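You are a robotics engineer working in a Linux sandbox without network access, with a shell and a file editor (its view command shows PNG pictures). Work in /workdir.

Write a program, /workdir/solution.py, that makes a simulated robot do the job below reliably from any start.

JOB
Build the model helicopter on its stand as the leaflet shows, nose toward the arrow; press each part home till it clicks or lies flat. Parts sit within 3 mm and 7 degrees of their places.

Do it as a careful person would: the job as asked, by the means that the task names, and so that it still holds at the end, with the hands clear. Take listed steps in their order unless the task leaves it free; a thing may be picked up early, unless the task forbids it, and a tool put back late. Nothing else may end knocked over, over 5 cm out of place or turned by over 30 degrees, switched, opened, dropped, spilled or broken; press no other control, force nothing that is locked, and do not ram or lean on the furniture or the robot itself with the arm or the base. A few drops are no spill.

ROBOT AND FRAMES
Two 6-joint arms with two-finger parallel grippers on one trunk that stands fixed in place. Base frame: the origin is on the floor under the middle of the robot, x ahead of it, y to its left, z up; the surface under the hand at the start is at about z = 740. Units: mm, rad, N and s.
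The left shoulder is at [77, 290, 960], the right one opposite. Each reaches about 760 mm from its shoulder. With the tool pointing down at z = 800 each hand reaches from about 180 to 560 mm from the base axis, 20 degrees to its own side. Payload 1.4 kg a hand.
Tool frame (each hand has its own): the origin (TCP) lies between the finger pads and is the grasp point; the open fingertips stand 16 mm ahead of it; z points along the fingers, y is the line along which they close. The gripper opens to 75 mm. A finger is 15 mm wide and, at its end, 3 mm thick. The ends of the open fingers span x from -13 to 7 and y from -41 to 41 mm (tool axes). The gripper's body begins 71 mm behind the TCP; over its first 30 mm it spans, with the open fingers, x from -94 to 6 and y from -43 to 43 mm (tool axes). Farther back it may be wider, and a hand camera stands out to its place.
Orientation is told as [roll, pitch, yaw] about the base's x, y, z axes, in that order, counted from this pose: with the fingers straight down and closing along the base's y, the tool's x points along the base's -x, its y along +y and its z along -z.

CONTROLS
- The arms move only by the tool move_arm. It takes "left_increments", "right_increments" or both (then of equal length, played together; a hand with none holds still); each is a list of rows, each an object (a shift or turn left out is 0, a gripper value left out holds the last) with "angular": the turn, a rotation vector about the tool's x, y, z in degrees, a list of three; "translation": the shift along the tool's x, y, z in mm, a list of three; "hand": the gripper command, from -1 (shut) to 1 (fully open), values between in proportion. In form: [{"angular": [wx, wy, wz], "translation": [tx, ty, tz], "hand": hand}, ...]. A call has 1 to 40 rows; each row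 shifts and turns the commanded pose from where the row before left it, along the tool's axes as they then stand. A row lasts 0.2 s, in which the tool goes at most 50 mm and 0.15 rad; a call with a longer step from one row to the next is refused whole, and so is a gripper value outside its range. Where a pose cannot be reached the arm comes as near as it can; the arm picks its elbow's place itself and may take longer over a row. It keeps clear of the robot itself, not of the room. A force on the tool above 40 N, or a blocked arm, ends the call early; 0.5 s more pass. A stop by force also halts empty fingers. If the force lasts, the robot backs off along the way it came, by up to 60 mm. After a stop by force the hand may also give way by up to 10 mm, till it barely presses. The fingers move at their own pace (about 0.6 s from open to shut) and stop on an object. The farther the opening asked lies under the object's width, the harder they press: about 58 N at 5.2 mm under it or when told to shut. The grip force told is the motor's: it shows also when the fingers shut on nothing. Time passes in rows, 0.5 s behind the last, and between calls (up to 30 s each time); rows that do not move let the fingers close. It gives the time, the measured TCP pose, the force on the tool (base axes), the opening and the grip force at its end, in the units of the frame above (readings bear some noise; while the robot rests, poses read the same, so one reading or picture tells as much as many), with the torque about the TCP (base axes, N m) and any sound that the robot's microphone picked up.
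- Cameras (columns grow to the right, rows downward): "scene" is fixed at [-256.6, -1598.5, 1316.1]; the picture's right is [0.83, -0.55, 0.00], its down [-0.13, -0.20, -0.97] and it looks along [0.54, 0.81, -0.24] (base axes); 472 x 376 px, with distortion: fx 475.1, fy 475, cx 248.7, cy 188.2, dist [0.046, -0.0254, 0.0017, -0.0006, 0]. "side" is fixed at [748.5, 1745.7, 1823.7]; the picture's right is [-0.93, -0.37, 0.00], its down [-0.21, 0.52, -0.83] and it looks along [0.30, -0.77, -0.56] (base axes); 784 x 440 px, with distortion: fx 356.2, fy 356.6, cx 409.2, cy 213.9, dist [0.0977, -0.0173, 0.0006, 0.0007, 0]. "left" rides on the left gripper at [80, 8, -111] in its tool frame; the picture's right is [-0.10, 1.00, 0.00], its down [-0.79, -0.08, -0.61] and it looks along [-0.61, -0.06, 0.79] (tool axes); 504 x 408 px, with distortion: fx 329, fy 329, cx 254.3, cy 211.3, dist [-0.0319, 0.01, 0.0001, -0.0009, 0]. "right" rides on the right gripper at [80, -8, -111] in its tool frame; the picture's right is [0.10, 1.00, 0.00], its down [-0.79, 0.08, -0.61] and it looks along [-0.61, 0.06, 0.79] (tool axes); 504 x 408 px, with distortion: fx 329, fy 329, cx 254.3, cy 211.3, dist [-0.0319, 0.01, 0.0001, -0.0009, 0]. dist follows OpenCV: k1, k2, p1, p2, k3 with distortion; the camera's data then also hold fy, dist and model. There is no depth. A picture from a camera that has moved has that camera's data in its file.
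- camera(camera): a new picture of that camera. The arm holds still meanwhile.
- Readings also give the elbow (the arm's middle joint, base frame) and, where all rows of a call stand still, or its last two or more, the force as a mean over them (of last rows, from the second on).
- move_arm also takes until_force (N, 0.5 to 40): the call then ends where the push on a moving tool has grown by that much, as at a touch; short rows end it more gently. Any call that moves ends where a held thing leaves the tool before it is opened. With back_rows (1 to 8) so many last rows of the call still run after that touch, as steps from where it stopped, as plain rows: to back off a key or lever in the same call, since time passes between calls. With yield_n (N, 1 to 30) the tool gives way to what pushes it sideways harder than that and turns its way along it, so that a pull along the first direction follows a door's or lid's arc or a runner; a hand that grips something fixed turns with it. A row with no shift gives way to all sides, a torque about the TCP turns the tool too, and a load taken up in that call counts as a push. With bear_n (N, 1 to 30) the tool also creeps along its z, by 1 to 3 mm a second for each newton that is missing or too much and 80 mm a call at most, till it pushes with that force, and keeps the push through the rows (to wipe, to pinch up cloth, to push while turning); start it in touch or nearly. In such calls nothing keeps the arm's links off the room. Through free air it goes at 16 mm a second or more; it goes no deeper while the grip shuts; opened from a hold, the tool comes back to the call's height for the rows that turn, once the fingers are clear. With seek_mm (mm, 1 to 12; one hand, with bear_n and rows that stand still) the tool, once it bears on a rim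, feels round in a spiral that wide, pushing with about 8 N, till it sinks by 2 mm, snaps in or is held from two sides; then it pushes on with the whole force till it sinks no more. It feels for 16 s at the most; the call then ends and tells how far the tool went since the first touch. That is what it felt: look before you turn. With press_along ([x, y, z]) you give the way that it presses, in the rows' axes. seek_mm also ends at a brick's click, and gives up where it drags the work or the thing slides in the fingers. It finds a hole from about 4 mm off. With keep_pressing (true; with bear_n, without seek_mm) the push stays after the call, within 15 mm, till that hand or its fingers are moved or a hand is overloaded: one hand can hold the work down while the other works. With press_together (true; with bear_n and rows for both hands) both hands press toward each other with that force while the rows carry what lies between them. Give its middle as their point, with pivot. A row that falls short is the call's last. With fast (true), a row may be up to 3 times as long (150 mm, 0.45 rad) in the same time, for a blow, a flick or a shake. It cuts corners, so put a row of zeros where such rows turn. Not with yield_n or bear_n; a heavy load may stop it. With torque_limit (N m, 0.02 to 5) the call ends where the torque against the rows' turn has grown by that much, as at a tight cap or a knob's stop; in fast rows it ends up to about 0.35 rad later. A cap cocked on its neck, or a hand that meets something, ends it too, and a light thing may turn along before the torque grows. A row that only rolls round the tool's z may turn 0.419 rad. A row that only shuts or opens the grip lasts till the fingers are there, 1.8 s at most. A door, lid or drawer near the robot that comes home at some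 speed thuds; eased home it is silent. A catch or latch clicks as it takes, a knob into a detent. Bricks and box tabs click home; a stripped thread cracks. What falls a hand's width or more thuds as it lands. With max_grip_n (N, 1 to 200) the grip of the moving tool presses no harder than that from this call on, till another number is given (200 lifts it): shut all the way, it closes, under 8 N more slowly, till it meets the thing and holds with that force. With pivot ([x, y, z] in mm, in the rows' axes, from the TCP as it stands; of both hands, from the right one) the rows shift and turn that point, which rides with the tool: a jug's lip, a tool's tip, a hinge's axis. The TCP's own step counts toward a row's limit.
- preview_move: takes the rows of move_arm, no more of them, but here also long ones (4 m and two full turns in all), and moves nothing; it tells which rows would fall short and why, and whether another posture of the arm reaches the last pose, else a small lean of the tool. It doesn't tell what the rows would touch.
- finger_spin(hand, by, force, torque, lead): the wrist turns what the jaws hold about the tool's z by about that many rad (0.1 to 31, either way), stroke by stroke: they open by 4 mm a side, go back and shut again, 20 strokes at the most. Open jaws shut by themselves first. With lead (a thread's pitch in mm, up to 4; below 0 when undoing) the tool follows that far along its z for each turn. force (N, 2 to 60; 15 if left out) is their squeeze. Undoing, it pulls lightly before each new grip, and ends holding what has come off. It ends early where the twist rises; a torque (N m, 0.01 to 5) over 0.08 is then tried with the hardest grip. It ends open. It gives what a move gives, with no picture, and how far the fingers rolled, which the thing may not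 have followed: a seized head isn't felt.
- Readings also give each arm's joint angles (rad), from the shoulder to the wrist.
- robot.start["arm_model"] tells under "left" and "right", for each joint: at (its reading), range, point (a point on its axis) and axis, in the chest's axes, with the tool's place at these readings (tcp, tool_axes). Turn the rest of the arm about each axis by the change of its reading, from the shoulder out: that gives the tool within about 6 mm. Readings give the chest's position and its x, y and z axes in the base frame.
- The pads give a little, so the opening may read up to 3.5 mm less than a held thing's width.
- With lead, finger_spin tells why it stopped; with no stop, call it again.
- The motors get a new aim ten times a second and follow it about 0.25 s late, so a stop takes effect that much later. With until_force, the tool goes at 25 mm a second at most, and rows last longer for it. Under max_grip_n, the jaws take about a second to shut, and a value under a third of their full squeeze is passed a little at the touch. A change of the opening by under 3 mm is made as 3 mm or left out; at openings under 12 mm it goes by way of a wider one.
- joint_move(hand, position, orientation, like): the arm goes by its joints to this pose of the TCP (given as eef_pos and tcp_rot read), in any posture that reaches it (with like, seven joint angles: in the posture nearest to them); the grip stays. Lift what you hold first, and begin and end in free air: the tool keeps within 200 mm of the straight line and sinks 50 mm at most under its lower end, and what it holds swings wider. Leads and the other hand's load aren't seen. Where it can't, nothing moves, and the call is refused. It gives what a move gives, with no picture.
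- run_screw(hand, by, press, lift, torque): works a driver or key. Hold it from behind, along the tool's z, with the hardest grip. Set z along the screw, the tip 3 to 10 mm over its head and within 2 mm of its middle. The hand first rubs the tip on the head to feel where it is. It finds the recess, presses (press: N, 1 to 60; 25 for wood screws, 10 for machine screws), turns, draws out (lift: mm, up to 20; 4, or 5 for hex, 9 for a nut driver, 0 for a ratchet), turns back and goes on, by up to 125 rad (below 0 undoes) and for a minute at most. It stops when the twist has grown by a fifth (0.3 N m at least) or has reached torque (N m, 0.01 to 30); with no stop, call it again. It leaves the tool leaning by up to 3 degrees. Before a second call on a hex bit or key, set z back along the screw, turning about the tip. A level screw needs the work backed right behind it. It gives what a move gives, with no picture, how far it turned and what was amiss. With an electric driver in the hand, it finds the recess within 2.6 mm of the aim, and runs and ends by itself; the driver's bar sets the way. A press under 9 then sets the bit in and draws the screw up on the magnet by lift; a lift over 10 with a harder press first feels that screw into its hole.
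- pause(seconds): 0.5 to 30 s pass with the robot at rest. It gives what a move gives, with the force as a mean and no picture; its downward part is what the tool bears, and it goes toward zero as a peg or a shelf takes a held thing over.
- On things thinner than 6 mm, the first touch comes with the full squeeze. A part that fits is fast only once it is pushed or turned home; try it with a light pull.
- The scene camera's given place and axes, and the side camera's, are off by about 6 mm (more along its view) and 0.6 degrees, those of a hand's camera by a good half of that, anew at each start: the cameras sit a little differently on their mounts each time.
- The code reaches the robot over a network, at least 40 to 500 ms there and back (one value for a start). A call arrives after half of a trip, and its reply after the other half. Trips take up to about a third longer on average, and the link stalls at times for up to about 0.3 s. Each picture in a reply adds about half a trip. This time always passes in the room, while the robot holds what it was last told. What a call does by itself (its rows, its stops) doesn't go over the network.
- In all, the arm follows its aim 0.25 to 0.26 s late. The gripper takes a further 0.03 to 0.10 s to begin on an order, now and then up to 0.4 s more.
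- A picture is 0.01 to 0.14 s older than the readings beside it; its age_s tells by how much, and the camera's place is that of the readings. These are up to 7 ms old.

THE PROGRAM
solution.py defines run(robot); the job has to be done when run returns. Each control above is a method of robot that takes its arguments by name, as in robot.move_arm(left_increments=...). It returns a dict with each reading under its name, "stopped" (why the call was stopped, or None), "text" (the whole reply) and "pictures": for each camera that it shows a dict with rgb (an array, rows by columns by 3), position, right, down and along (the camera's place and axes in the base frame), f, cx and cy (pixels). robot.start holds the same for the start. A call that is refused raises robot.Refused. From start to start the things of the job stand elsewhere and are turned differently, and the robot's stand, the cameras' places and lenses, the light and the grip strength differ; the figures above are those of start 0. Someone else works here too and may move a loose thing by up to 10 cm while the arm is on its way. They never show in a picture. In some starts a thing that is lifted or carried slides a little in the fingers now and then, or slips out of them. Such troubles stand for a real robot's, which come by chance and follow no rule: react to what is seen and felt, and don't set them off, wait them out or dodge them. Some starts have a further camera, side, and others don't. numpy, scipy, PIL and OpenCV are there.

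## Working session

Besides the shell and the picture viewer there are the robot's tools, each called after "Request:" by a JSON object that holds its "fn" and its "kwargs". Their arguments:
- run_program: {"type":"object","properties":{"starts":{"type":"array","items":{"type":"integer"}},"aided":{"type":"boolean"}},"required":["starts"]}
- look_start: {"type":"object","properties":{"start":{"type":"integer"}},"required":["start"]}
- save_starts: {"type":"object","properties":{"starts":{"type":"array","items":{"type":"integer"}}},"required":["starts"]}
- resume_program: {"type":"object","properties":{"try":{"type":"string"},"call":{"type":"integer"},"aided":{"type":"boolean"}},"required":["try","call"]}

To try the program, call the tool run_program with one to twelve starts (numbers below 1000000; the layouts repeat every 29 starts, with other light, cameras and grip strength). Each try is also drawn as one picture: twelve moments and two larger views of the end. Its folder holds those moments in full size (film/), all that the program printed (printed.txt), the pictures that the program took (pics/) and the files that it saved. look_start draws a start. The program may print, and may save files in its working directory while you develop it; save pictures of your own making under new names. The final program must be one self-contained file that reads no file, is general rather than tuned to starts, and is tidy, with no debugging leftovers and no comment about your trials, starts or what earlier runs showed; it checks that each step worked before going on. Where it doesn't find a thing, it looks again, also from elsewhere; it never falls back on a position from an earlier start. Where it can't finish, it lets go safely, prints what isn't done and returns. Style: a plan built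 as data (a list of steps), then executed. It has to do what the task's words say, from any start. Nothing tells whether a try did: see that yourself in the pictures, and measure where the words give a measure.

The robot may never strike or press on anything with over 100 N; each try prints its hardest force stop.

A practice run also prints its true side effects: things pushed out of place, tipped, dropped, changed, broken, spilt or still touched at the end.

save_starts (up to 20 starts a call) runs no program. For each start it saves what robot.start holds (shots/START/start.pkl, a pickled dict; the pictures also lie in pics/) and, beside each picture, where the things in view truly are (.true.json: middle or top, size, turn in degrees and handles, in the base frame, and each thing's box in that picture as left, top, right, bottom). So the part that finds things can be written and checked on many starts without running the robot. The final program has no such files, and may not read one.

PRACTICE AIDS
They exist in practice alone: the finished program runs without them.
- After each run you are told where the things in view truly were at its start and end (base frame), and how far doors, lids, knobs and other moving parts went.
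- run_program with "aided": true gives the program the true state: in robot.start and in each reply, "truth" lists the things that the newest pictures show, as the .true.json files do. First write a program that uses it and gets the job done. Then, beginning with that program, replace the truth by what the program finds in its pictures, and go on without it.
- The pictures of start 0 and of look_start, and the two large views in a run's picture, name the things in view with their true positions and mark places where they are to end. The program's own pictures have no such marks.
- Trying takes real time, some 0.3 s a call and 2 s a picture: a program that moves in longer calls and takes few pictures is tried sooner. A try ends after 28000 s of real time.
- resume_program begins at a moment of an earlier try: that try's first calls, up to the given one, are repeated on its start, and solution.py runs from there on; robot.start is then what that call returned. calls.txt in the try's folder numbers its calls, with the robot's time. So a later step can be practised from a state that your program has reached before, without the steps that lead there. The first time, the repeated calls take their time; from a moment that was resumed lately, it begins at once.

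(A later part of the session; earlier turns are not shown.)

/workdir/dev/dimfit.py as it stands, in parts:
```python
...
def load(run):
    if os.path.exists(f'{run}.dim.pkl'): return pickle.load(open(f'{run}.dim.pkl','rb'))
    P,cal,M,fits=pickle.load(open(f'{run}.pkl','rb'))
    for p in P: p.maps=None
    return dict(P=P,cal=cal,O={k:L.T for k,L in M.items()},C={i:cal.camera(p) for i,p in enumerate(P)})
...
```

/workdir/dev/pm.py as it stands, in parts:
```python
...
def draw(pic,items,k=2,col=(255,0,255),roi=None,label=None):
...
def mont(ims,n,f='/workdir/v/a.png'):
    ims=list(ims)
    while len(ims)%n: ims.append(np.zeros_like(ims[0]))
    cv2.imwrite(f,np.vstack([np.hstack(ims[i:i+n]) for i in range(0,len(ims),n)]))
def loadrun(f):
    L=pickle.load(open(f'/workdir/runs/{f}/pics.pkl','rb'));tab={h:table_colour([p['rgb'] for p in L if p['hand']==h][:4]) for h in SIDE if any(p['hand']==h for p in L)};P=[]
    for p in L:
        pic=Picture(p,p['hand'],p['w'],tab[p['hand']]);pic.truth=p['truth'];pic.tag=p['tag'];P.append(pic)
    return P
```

```bash
cd /workdir; cat xlib.py e4.py; cat shots/0/pics/*scene*.true.json | head -c 5000; ls shots/0 shots/0/pics
```

```text
import pickle,time
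CAM={'left':se3(np.array([[-.1,.995,0],[-.788,-.079,-.61],[-.607,-.061,.792]]).T,[80,8,-111]),'right':se3(np.array([[.1,.995,0],[-.788,.079,-.61],[-.607,.061,.792]]).T,[80,-8,-111])}
GP=np.array([[x,y,z] for x,y,z in [(7,41,16),(-13,41,16),(6,45,-71),(-94,45,-71),(-94,45,-101),(105,25,-100),(105,25,-140)] for y in (y,-y)],float)
class X:
    def __init__(s,robot):
        s.r=robot;s.last=robot.start;s.cmd={h:read_pose(robot.start,h) for h in SIDE};s.pics=[]
    def rows(s,h,Ts,hand=None,**kw):
        rows=[];C=s.cmd[h]
        for T in Ts:
            r=row(C,T);n=int(max(1,np.ceil(np.linalg.norm(r['translation'])/45),np.ceil(np.linalg.norm(r['angular'])/8.3)))
            w=Ro.from_matrix(C[:3,:3].T@T[:3,:3]).as_rotvec();A=C
            for i in range(1,n+1):
                B=se3(C[:3,:3]@Ro.from_rotvec(w*i/n).as_matrix(),C[:3,3]+(T-C)[:3,3]*i/n);rows.append(row(A,B));A=B
            C=T
        if hand is not None:
            for r in rows:r['hand']=hand
        rows+=[{}]
        for i in range(0,len(rows),40):
            s.last=s.r.move_arm(**{h+'_increments':rows[i:i+40]},**kw)
            if s.last['stopped']: print('STOP',s.last['stopped']);C=read_pose(s.last,h);break
        if np.linalg.norm((read_pose(s.last,h)-C)[:3,3])>15:
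            print('SHORT',s.last['text'][:300],[k for k in s.last]);C=read_pose(s.last,h);s.last=s.r.joint_move(hand=h,position=list(C[:3,3]),orientation=rpy(C))
        s.cmd[h]=C;return s.last
    def up(s,h,T,z=900):
        for k in range(60):
            if (GP@T[:3,:3].T+T[:3,3])[:,2].min()>z-50: break
            U=T.copy();U[2,3]+=10
            while ik(h,U) is None:
                d=np.array([60,300*SIDE[h]])-U[:2,3];U[:2,3]+=5*d/np.linalg.norm(d)
                if np.linalg.norm(d)<50: return T
            T=U
        return T
    def go(s,h,T,z=900):
        A=s.up(h,s.cmd[h],z);B=s.up(h,T,z);qa,qb=ik(h,A),ik(h,B)
        if qa is None: qa=joints(s.last,h)
        n=int(max(1,np.ceil(np.abs(qa-qb).max()/0.1)))
        P=[fk(h,qa+(qb-qa)*i/n) for i in range(1,n)]
        return s.rows(h,[A]+[s.up(h,p,z-10) for p in P]+[B,T])
    def snap(s,h,tag=''):
        r=s.r.camera(camera=h)
        if not s.pics: print(list(r))
        p=dict(r['pictures'][h]);r={**s.last,**r};p.update(hand=h,tag=tag,q=joints(r,h),T=read_pose(r,h),w=r[h+'_gripper_width'],truth=r.get('truth'),cmd=s.cmd[h].copy(),oq=joints(r,'left' if h=='right' else 'right'));s.pics.append(p);return p
    def save(s): pickle.dump(s.pics,open('pics.pkl','wb'))
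    def park(s,h): s.go(h,fk(h,[-0.7,-0.3,2.0,1.3,np.pi/2,0]),980)
def view(h,P,az,pitch,dist,off=0.25):
    R=rz(az)@ry(-pitch)@R0;C=R@CAM[h][:3,:3];d=C@[0,-np.sin(off),np.cos(off)]
    return se3(R,np.array(P)-dist*d-R@CAM[h][:3,3])
def ok(h,T,zmin=787):
    G=GP@T[:3,:3].T+T[:3,3];q=ik(h,T)
    return q is not None and q[2]>0.45 and q[1]>-0.6 and G[:,2].min()>zmin and (G[:,0]<640+0.6*(G[:,2]-740)).all() and G[:,0].min()>190
def run(robot):
    np.set_printoptions(precision=1,suppress=True,linewidth=200)
    x=X(robot);h='left'
    def step(d,n=1,**kw):
        T=x.cmd[h].copy();T[:3,3]+=d;r=row(x.cmd[h],T);x.cmd[h]=T
        x.last=robot.move_arm(left_increments=[r]+[{}]*n,**kw);return read_pose(x.last,h)
    def err(T):
        M=read_pose(x.last,h);return np.r_[(M-T)[:3,3],Ro.from_matrix(M[:3,:3]@T[:3,:3].T).as_rotvec(degrees=True)]
    for T in (se3(R0,[450,60,850]),se3(rz(-.5)@ry(-.7)@R0,[560,0,860])):
        x.go(h,T);print('arrive',err(T),x.last['left_contact_force'])
        for i in range(2): step(0);print(' still',err(T),x.last['left_contact_force'])
        for i in range(5):
            e=err(T);C=x.cmd[h].copy();C[:3,3]-=e[:3];C[:3,:3]=Ro.from_rotvec(-e[3:],degrees=True).as_matrix()@C[:3,:3];x.rows(h,[C]);print(' corr',err(T),(C-T)[:3,3],x.last['left_contact_force'])
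        for ax in range(3):
            out=[]
            for s in [1]*7+[-1]*9+[1]*2:
                step(np.eye(3)[ax]*s,0);out.append(err(T)[:3])
            print('axis',ax);print(np.array(out).T)
    T=se3(R0,[280,380,790]);x.go(h,T);x.last=robot.move_arm(left_increments=[{'hand':-1}])
    r=robot.move_arm(left_increments=[{'translation':[0,0,2]}]*30,until_force=6);print(r['text'])
    r=robot.move_arm(left_increments=[{}]*10,bear_n=10);print(r['text'])
    r=robot.move_arm(left_increments=[{}]*10,bear_n=20);print(r['left_eef_pos'],r['left_contact_force'],r['stopped'],r['time'])
    r=robot.move_arm(left_increments=[{}]*5);print(r['left_eef_pos'],r['left_contact_force'],r['stopped'],r['time'])
    r=robot.move_arm(left_increments=[{'translation':[0,0,-30]},{},{}]);print(r['left_eef_pos'],r['left_contact_force'],r['stopped'],list(r))
{"time_s": 0.0, "things": [{"name": "building stand", "centre": [475.0, -10.0, 749.0], "size": [180.0, 104.0, 19.0], "yaw": -90.0, "tilt": 0, "foot_top_z": [740.0, 759.0], "box": [155, 209, 200, 228]}, {"name": "flight battery", "centre": [559.0, 420.0, 749.0], "size": [46.0, 24.0, 18.0], "yaw": -98.0, "tilt": 0, "foot_top_z": [740.0, 758.0], "box": [149, 187, 157, 193]}, {"name": "swashplate", "centre": [281.0, -204.0, 746.0], "size": [25.0, 25.0, 12.0], "yaw": 137.0, "tilt": 0, "foot_top_z": [740.0, 752.0], "box": [144, 241, 152, 247]}, {"name": "lower rotor", "centre": [628.0, 119.0, 747.0], "size": [268.0, 26.0, 14.0], "yaw": -93.0, "tilt": 0, "foot_top_z": [740.0, 754.0], "box": [183, 195, 211, 212]}, {"name": "rotor spacer", "centre": [568.0, 37.0, 749.0], "size": [15.0, 15.0, 18.0], "yaw": -140.0, "tilt": 0, "foot_top_z": [740.0, 758.0]}, {"name": "upper rotor", "centre": [649.0, -174.0, 747.0], "size": [268.0, 26.0, 14.0], "yaw":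 -93.0, "tilt": 0, "foot_top_z": [740.0, 754.0], "box": [221, 211, 258, 231]}, {"name": "landing gear", "centre": [357.0, 197.0, 757.0], "size": [111.0, 74.0, 34.0], "yaw": 132.0, "tilt": 0, "foot_top_z": [740.0, 774.0], "box": [110, 202, 145, 215]}, {"name": "helicopter frame", "centre": [526.0, 211.0, 758.0], "size": [214.0, 47.0, 36.0], "yaw": -80.0, "tilt": 0, "foot_top_z": [740.0, 776.0], "box": [146, 196, 183, 209]}, {"name": "motor", "centre": [346.0, -267.0, 749.0], "size": [19.0, 19.0, 35.0], "yaw": 82.0, "tilt": 90, "foot_top_z": [740.0, 759.0], "box": [170, 242, 179, 250]}, {"name": "motor", "centre": [475.0, -350.0, 749.0], "size": [19.0, 19.0, 35.0], "yaw": 86.0, "tilt": 90, "foot_top_z": [740.0, 759.0], "box": [218, 241, 227, 249]}, {"name": "main shaft", "centre": [566.0, -383.0, 756.0], "size": [48.0, 48.0, 107.0], "yaw": 164.0, "tilt": 105, "foot_top_z": [715.0, 798.0], "box": [241, 230, 262, 250]}, {"name": "receiver", "centre": [551.0, -151.0, 749.0], "size": [16.0, 22.0, 18.0], "yaw": 91.0, "tilt": 0, "foot_top_z": [740.0, 758.0], "box": [209, 221, 215, 227]}, {"name": "tail boom", "centre": [410.0, -190.0, 757.0], "size": [130.0, 40.0, 50.0], "yaw": 169.0, "tilt": 90, "foot_top_z": [728.0, 786.0], "box": [163, 226, 202, 237]}, {"name": "canopy", "centre": [473.0, 423.0, 761.0], "size": [93.0, 47.0, 43.0], "yaw": 73.0, "tilt": 0, "foot_top_z": [740.0, 783.0], "box": [129, 183, 140, 197]}, {"name": "flybar", "centre": [346.0, -20.0, 749.0], "size": [144.0, 16.0, 18.0], "yaw": 119.0, "tilt": 0, "foot_top_z": [740.0, 758.0], "box": [129, 219, 162, 227]}, {"name": "shaft block", "centre": [572.0, -280.0, 755.0], "size": [50.0, 40.0, 30.0], "yaw": -90.0, "tilt": 0, "foot_top_z": [740.0, 770.0], "box": [227, 224, 245, 239]}]}shots/0:
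pics
start.pkl

shots/0/pics:
000_left.json
000_left.png
000_left.true.json
000_right.json
000_right.png
000_right.true.json
000_scene.json
000_scene.png
000_scene.true.json
000_side.json
000_side.png
000_side.true.json
```

View /workdir/start0/pics/000_scene.png

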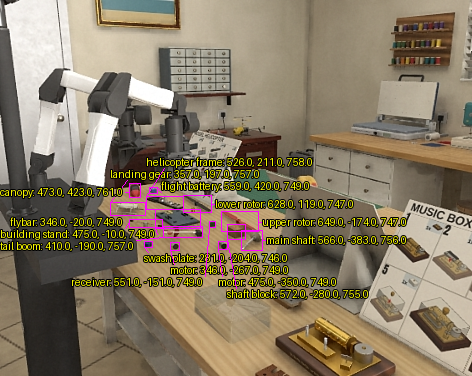

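```bash
cd /workdir; ls runs/006_start0 runs/006_start0/pics runs/012_start0 runs/012_start0/pics | head -90; ls v
```

```text
runs/006_start0:
calls.txt
film
film.png
pics
printed.txt
solution.py

runs/006_start0/pics:
000_left.json
000_left.png
000_right.json
000_right.png
000_scene.json
000_scene.png
000_side.json
000_side.png
003_left.json
003_left.png
005_left.json
005_left.png
007_left.json
007_left.png
011_left.json
011_left.png
013_left.json
013_left.png
015_left.json
015_left.png
017_left.json
017_left.png
019_left.json
019_left.png
022_left.json
022_left.png
024_left.json
024_left.png
026_left.json
026_left.png
028_left.json
028_left.png

runs/012_start0:
calls.txt
film
film.png
pics
pics.pkl
printed.txt
solution.py

runs/012_start0/pics:
000_left.json
000_left.png
000_right.json
000_right.png
000_scene.json
000_scene.png
000_side.json
000_side.png
004_left.json
004_left.png
006_left.json
006_left.png
009_left.json
009_left.png
011_left.json
011_left.png
013_left.json
013_left.png
016_left.json
016_left.png
020_left.json
020_left.png
023_left.json
023_left.png
027_left.json
027_left.png
031_left.json
031_left.png
034_left.json
034_left.png
038_left.json
038_left.png
042_right.json
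042_right.png
045_right.json
045_right.png
047_right.json
047_right.png
a.png
b.png
```

```bash
cd /workdir; python -c "
import cv2,numpy as np,glob
fs=sorted(glob.glob('runs/006_start0/pics/0[0-9][1-9]_left.png'))
ims=[cv2.imread(f) for f in fs][:12]
while len(ims)%4: ims.append(ims[0]*0)
cv2.imwrite('v/a.png',np.vstack([np.hstack(ims[i:i+4]) for i in range(0,len(ims),4)]))
print(fs)"
```

```text
['runs/006_start0/pics/003_left.png', 'runs/006_start0/pics/005_left.png', 'runs/006_start0/pics/007_left.png', 'runs/006_start0/pics/011_left.png', 'runs/006_start0/pics/013_left.png', 'runs/006_start0/pics/015_left.png', 'runs/006_start0/pics/017_left.png', 'runs/006_start0/pics/019_left.png', 'runs/006_start0/pics/022_left.png', 'runs/006_start0/pics/024_left.png', 'runs/006_start0/pics/026_left.png', 'runs/006_start0/pics/028_left.png']
```

View /workdir/v/a.png

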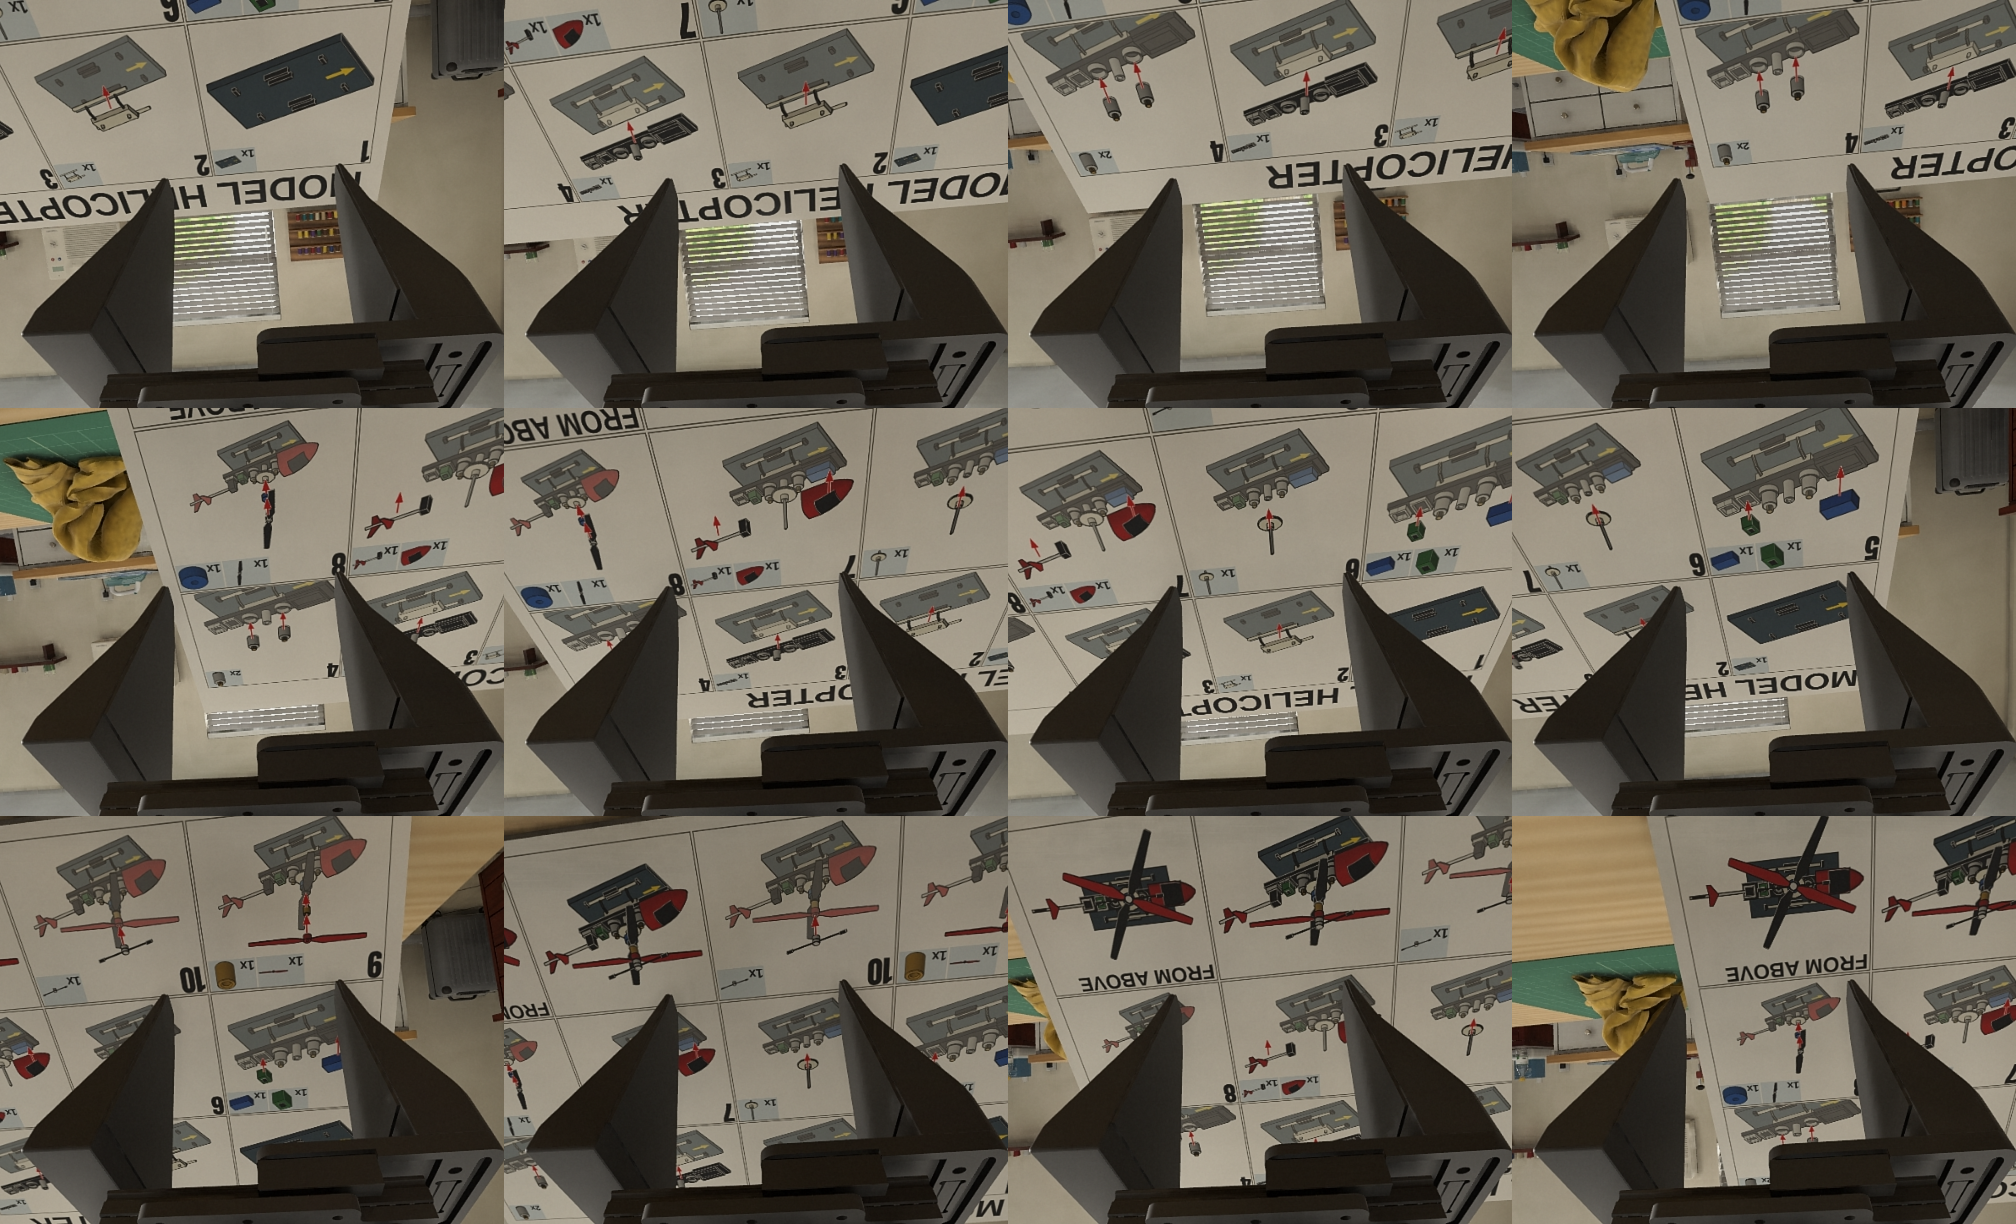

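```bash
cd /workdir/dev; python -c "
from pm import *
P=loadrun('012_start20')
ims=[draw(p,[],k=1) for p in P if p.tag=='survey']
mont(ims,4)"
```

```text
(no output)
```

View /workdir/v/a.png

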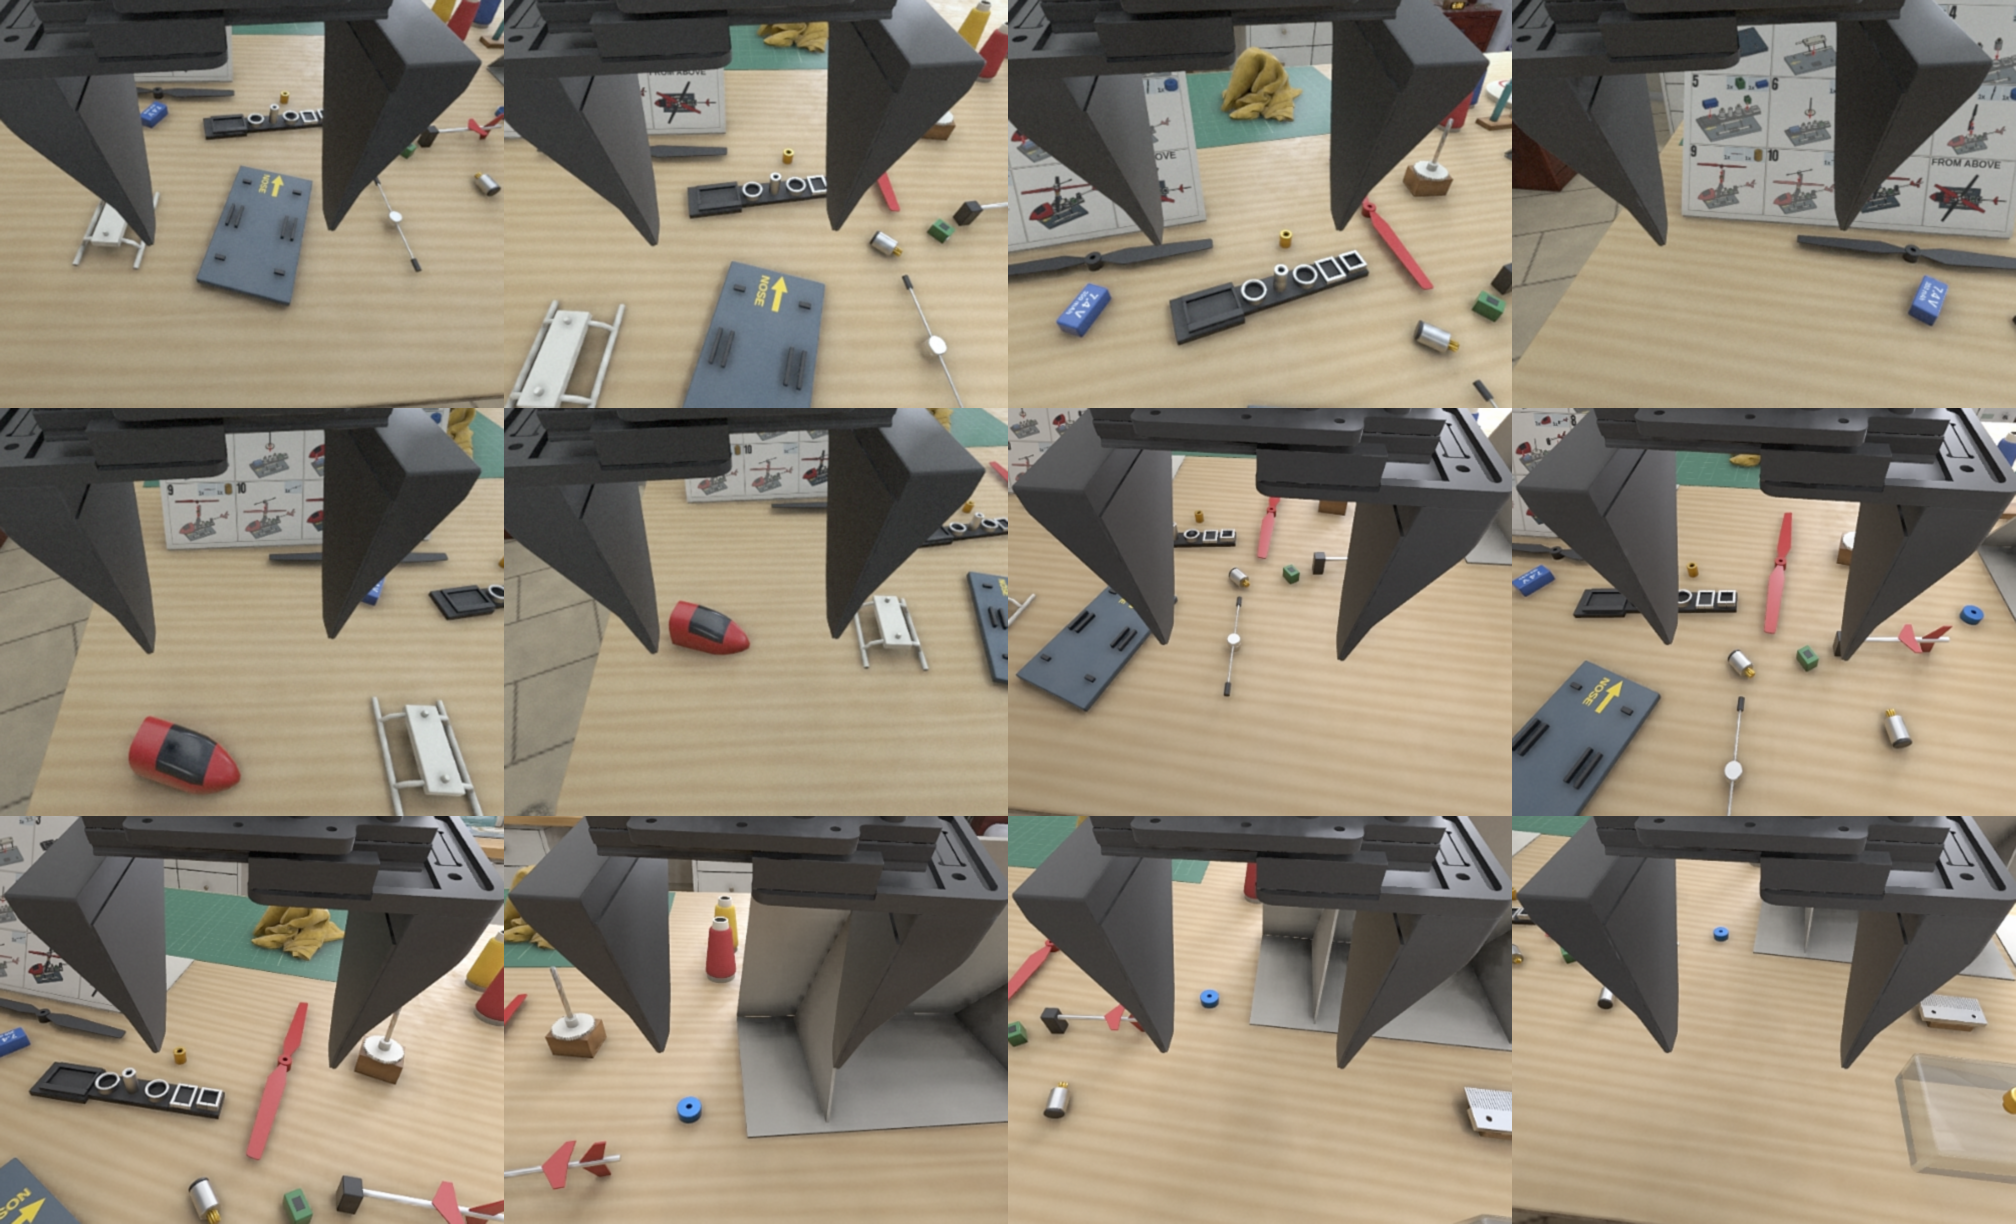

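```bash
cd /workdir; tail -n +41 runs/013_start0/printed.txt | cut -c1-900; tail -8 runs/013_start0/calls.txt | cut -c1-300; python - <<'E'
import json,glob
for n in ['building stand','helicopter frame','lower rotor','upper rotor','main shaft','tail boom','landing gear','canopy']:
    out=[]
    for s in range(29):
        th={}
        for f in glob.glob(f'shots/{s}/pics/*.true.json'):
            for t in json.load(open(f))['things']: th[t['name']]=t
        t=th.get(n)
        out.append('%d:%d,%d,%d%s'%(s,t['centre'][0],t['centre'][1],t['yaw'],'/%d'%t['tilt'] if t['tilt'] else '') if t else '%d:-'%s)
    print(n,' '.join(out))
E
```

```text
time: 115.5
left_eef_pos: [280.1, 379.7, 755.9]
left_tcp_rot: [0.0, 0.004, -0.002]
left_contact_force: [0.4, -0.1, 0.2]
left_wrist_torque: [-0.01, 0.0, 0.0]
left_gripper_width: 0.0
left_grasp_force: 44.3
left_joint angles: [-0.291, 0.426, 0.0, 2.332, 0.389, 1.573, -0.293]
left_elbow: [184.0, 337.0, 1200.0]
right_eef_pos: [348.9, -186.3, 956.8]
right_tcp_rot: [0.005, 0.0, -0.003]
right_contact_force: [0.3, 0.3, 0.2]
right_wrist_torque: [0.01, 0.01, 0.05]
right_gripper_width: 74.9
right_grasp_force: 0.1
right_joint angles: [0.326, 0.305, 0.0, 1.564, 1.271, 1.566, 0.33]
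right_elbow: [154.0, -267.9, 1212.1]
left joints allow a turn about the tool's z of: [1.745, -2.443]
chest position: [-0.1, 0.1, 960.1]
chest axes: [[1.0, 0.0, 0.0], [0.0, 1.0, 0.0], [0.0, 0.0, 1.0]]
stopped in row 21 (left hand): the force on the tool changed by as much as was asked; the commanded pose now lies on the row's line, as far along as the tool got
time: 118.1
left_eef_pos: [280.2, 380.7, 754.7]
left_tcp_rot: [0.002, 0.002, 0.0]
left_contact_force: [0.1, -0.9, 10.9]
left_mean force: [-0.48, -0.82, 9.98]
left_wrist_torque: [0.04, 0.0, 0.04]
left_gripper_width: 0.0
left_grasp_force: 44.5
left_joint angles: [-0.295, 0.428, 0.0, 2.332, 0.382, 1.573, -0.295]
left_elbow: [184.1, 338.0, 1199.9]
right_eef_pos: [348.8, -186.2, 956.8]
right_tcp_rot: [0.005, 0.0, -0.003]
right_contact_force: [-0.4, 0.0, 0.6]
right_mean force: [-0.05, -0.1, -0.05]
right_wrist_torque: [0.04, 0.02, -0.04]
right_gripper_width: 74.9
right_grasp_force: 0.1
right_joint angles: [0.326, 0.305, 0.0, 1.564, 1.271, 1.566, 0.33]
right_elbow: [154.0, -267.9, 1212.1]
left joints allow a turn about the tool's z of: [1.745, -2.443]
chest position: [-0.2, 0.0, 960.1]
chest axes: [[1.0, 0.0, 0.0001], [0.0, 1.0, 0.0002], [-0.0001, -0.0002, 1.0]]
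[280.3, 380.7, 754.3] [-0.4, -1.4, 19.4] None 120.7
[280.3, 380.7, 754.3] [-1.7, -1.2, 19.5] None 122.2
[278.3, 379.3, 767.2] [0.0, -0.1, 0.4] None ['stopped', 'text', 'time', 'left_eef_pos', 'left_tcp_rot', 'left_contact_force', 'left_mean force', 'left_wrist_torque', 'left_gripper_width', 'left_grasp_force', 'left_joint angles', 'left_elbow', 'right_eef_pos', 'right_tcp_rot', 'right_contact_force', 'right_mean force', 'right_wrist_torque', 'right_gripper_width', 'right_grasp_force', 'right_joint angles', 'right_elbow', "left joints allow a turn about the tool's z of", 'chest position', 'chest axes', 'truth', 'pictures']
124 104.3 s move_arm
125 109.5 s move_arm
126 110.7 s move_arm
127 115.5 s move_arm
128 118.1 s move_arm
129 120.7 s move_arm
130 122.2 s move_arm
131 123.4 s move_arm
building stand 0:475,-10,-90 1:487,53,87 2:385,79,47 3:371,-3,91 4:475,-10,-90 5:512,-97,105 6:514,154,-90 7:475,40,-90 8:475,-10,-90 9:507,-105,-100 10:475,-60,-90 11:336,-1,162 12:525,140,-90 13:422,-118,-76 14:394,27,-4 15:475,-10,-90 16:441,36,6 17:421,35,165 18:457,-22,-89 19:525,-60,-90 20:385,88,161 21:479,-79,-89 22:395,27,8 23:475,-10,-90 24:452,-84,-83 25:447,-7,96 26:387,-33,21 27:396,-79,-180 28:541,156,-90
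helicopter frame 0:526,211,-80 1:560,332,-94 2:549,238,-100 3:510,127,-90 4:551,228,-80 5:566,188,-76 6:614,243,-89 7:547,255,-83 8:565,185,-90 9:446,62,-3 10:565,135,-90 11:550,203,-84 12:604,362,-80 13:554,108,-88 14:550,14,-85 15:541,245,-83 16:525,386,-68 17:608,222,-91 18:519,208,-74 19:615,135,-90 20:587,54,-84 21:377,89,-172 22:608,207,-90 23:574,178,-90 24:565,78,-92 25:565,185,-90 26:565,185,-90 27:620,37,-87 28:408,400,-164
lower rotor 0:628,119,-93 1:627,225,-90 2:627,175,-90 3:621,51,-86 4:633,117,-89 5:677,75,-90 6:677,225,-90 7:621,115,-88 8:627,125,-90 9:626,58,-87 10:627,75,-90 11:618,142,-90 12:677,275,-90 13:621,34,-91 14:627,-75,-90 15:623,153,-95 16:628,138,-87 17:677,125,-90 18:630,186,91 19:677,75,-90 20:672,242,-93 21:617,17,-91 22:676,129,-94 23:627,125,-90 24:627,25,-90 25:628,123,-88 26:621,145,-89 27:677,-25,-90 28:674,259,-91
upper rotor 0:649,-174,-93 1:643,-89,-89 2:644,-117,-92 3:662,-251,89 4:651,-167,-90 5:717,-217,-84 6:700,-105,-95 7:473,-373,85 8:315,-2,108 9:653,-320,-81 10:665,-253,-76 11:664,-141,-77 12:706,-52,-89 13:657,-330,101 14:668,-395,-108 15:661,-194,-85 16:661,-192,-82 17:715,-198,-98 18:652,-200,89 19:685,-246,-87 20:679,-107,-2 21:668,-278,91 22:678,-216,179 23:655,-203,-81 24:653,-305,-85 25:641,-169,-87 26:646,-161,-89 27:696,-346,-93 28:710,-64,-105
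main shaft 0:566,-383,164/105 1:496,-149,-132/105 2:533,-238,-3/105 3:611,-355,-2/105 4:557,-200,107/105 5:301,-251,-131/105 6:473,-171,-147/105 7:280,-181,-152/105 8:644,-367,-41/105 9:269,-288,-155/105 10:342,-253,120/105 11:529,-184,86/105 12:393,79,-2/105 13:271,-238,63/105 14:491,-338,100/105 15:406,-332,-178/105 16:533,-289,-144/105 17:435,-329,-142/105 18:480,-259,-101/105 19:545,-258,22/105 20:712,-221,-99 21:570,-356,-90 22:513,-322,-138/105 23:200,-306,158/105 24:326,-243,108/105 25:578,-261,-83 26:612,-417,-90/105 27:358,-269,-54/105 28:517,-192,120/105
tail boom 0:410,-190,169/90 1:343,124,119/90 2:569,-326,-26/90 3:373,-388,-110/90 4:446,-216,-117/90 5:529,-378,-58 6:450,-315,171/90 7:324,76,147/90 8:385,-182,-173/90 9:470,-394,-89 10:475,-359,-96 11:505,-6,96/90 12:550,-119,-83 13:343,-406,-140/90 14:330,-421,147/90 15:505,-277,-90 16:310,-359,24/90 17:536,-271,-87 18:314,-243,-38/90 19:494,-410,-63/90 20:538,-244,-85 21:488,-253,0/90 22:419,-145,1/90 23:509,-155,-96/90 24:439,-352,-6/90 25:451,-278,-83 26:334,-296,-60/90 27:501,-206,-174/90 28:317,68,132/90
landing gear 0:357,197,132 1:443,284,-59 2:314,279,-175 3:367,193,128 4:345,199,22 5:368,144,-105 6:324,327,116 7:362,261,111 8:334,228,89 9:578,362,5 10:319,346,-106 11:433,211,48 12:418,451,10 13:447,97,-80 14:408,182,-101 15:362,156,156 16:321,294,-90 17:493,216,24 18:600,399,73 19:319,103,52 20:395,261,-7 21:327,188,-171 22:413,190,-172 23:458,184,-69 24:379,90,-9 25:547,425,-164 26:414,260,164 27:370,83,174 28:353,257,-60
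canopy 0:473,423,73 1:378,434,25 2:569,514,110 3:461,336,-76 4:313,79,45 5:408,286,-43 6:326,154,23 7:355,409,-140 8:480,310,-121 9:450,312,-68 10:492,404,115 11:465,416,-33 12:458,342,-92 13:314,114,143 14:378,-171,-104 15:392,403,93 16:424,163,3 17:418,426,-73 18:404,261,78 19:345,319,-125 20:403,478,69 21:406,342,-27 22:517,363,176 23:405,305,8 24:359,199,30 25:242,274,-97 26:370,135,97 27:546,320,127 28:598,572,125
```

```bash
cd /workdir
python - <<'E'
import pickle,numpy as np
np.set_printoptions(precision=1,suppress=True,linewidth=200)
for s in range(0,40,5):
    d=pickle.load(open(f'shots/{s}/start.pkl','rb'))
    print(s,d['chest position'],d['left_eef_pos'],d['right_eef_pos'],d['arm_model']['left']['joints'][0]['point'] if 'joints' in d['arm_model']['left'] else list(d['arm_model']['left']),list(d['pictures']))
print(d['text'][:300]); print(d['arm_model']['left'])
E
cat e3.py; grep -n "def row\|def read_pose\|def rpy" -A4 kin.py
```

```text
0 [-0.1, 0.1, 960.1] [307.1, 128.3, 957.4] [348.8, -186.2, 956.8] ['at', 'range', 'point', 'axis', 'slides', 'tcp', 'tool_axes'] ['scene', 'right', 'left', 'side']
5 [0.2, -0.0, 960.0] [287.8, 421.6, 955.9] [328.1, -265.8, 1026.1] ['at', 'range', 'point', 'axis', 'slides', 'tcp', 'tool_axes'] ['scene', 'right', 'left', 'side']
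10 [0.1, -0.1, 960.1] [312.4, 116.1, 957.5] [337.3, -205.3, 957.1] ['at', 'range', 'point', 'axis', 'slides', 'tcp', 'tool_axes'] ['scene', 'right', 'left', 'side']
15 [-0.1, 0.1, 960.0] [306.8, 133.0, 992.9] [339.6, -200.2, 956.9] ['at', 'range', 'point', 'axis', 'slides', 'tcp', 'tool_axes'] ['scene', 'right', 'left', 'side']
20 [-0.1, -0.0, 960.0] [300.9, 143.1, 1007.6] [274.6, -447.2, 956.4] ['at', 'range', 'point', 'axis', 'slides', 'tcp', 'tool_axes'] ['scene', 'right', 'left', 'side']
25 [0.1, -0.1, 960.0] [304.7, 133.3, 958.8] [267.0, -455.5, 956.9] ['at', 'range', 'point', 'axis', 'slides', 'tcp', 'tool_axes'] ['scene', 'right', 'left', 'side']
30 [-0.0, 0.1, 960.0] [323.6, 225.9, 958.3] [288.5, -427.7, 956.4] ['at', 'range', 'point', 'axis', 'slides', 'tcp', 'tool_axes'] ['scene', 'right', 'left', 'side']
35 [-0.1, -0.1, 960.0] [351.0, 178.8, 958.0] [285.5, -428.3, 979.4] ['at', 'range', 'point', 'axis', 'slides', 'tcp', 'tool_axes'] ['scene', 'right', 'left', 'side']
time: 0.0
left_eef_pos: [351.0, 178.8, 958.0]
left_tcp_rot: [-0.001, 0.007, 0.0]
left_contact_force: [0.0, -0.3, -0.5]
left_wrist_torque: [-0.01, -0.03, -0.01]
left_gripper_width: 74.9
left_grasp_force: 0.1
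left_joint angles: [0.346, 0.33, 0.0, 1.527, 1.29, 1.566, 0.346]
left_elbow: [159.0, 264.1, 1
{'at': [0.3454, 0.33074, 0.0, 1.52646, 1.28997, 1.56626, 0.3454], 'range': [[-2.58309, 3.01942], [-1.53589, 2.05949], [0.0, 0.0], [0.03491, 3.05433], [-1.53589, 1.53589], [0.03491, 3.10669], [-2.05949, 2.05949]], 'point': [[60.0, 300.0, -40.9], [78.8, 293.2, 0.0], [78.8, 293.2, 0.0], [159.5, 264.2, 249.7], [396.6, 178.9, 238.1], [433.3, 165.7, 163.9], [395.9, 178.9, 128.8]], 'axis': [[0.0, 0.0, -1.0], [0.3386, 0.9409, 0.0], [0.0, 0.0, 0.0], [0.3386, 0.9409, 0.0], [0.3386, 0.9409, 0.0], [0.9409, -0.3386, -0.0055], [0.0067, 0.0024, 1.0]], 'slides': [False, False, False, False, False, False, False], 'tcp': [351.1, 178.6, -1.9], 'tool_axes': [[-1.0, -0.0001, 0.0067], [-0.0001, 1.0, -0.0024], [-0.0067, -0.0024, -1.0]]}
def run(robot):
    t0=time.time()
    x=X(robot);st=[t for t in robot.start['truth'] if t['name']=='building stand'][0]['centre']
    for h in SIDE:
        for c in (h,):
            p=dict(robot.start['pictures'][c]);r=robot.start;p.update(hand=h,tag='start',q=joints(r,h),T=read_pose(r,h),w=r[h+'_gripper_width'],truth=r['truth']);x.pics.append(p)
    x.park('right')
    for h,s in SIDE.items():
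        for (px,py,pz,yaw,pitch) in [(240,130,980,0,0),(390,110,970,0,0),(490,110,950,-10,12),(490,400,950,10,12),(390,430,970,0,0),(240,440,980,0,0)]:
            T=se3(rz(s*np.radians(yaw))@ry(-np.radians(pitch))@R0,[px,s*py,pz]);assert ik(h,T) is not None
            x.go(h,T,940);x.snap(h,'survey')
        a0=np.arctan2(st[1]-300*s,st[0]-60);C=[]
        for az in range(-100,101,20):
            for pitch in (-25,-10,5,20,35):
                for d in (260,320):
                    T=view(h,st,a0+np.radians(az),np.radians(pitch),d)
                    if ok(h,T,875) and abs(ik(h,T)[5])<1.9 and abs(ik(h,T)[3])<1.4: C.append((T,ik(h,T)))
        ch=[C[len(C)//2]]
        while len(ch)<6: ch.append(max(C,key=lambda c:min(np.linalg.norm(c[1]-d[1]) for d in ch)))
        ch.sort(key=lambda c:c[1][5])
        for (T,q),w in zip(ch,(1,.3,-.3,-.7,.3,1)):
            x.go(h,T,925);x.last=robot.move_arm(**{h+'_increments':[{'hand':w},{},{}]});x.snap(h,'stand')
        x.park(h)
    x.save();print('time',x.last['time'],time.time()-t0)
32:def read_pose(r,h): return se3(Ro.from_euler('xyz',r[h+'_tcp_rot']).as_matrix()@R0,r[h+'_eef_pos'])
33:def rpy(T): return [float(a) for a in Ro.from_matrix(T[:3,:3]@R0).as_euler('xyz')]
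34:def row(A,B):
35-    D=inv(A)@B
36-    return {'translation':[float(x) for x in D[:3,3]],'angular':[float(x) for x in Ro.from_matrix(D[:3,:3]).as_rotvec(degrees=True)]}
```

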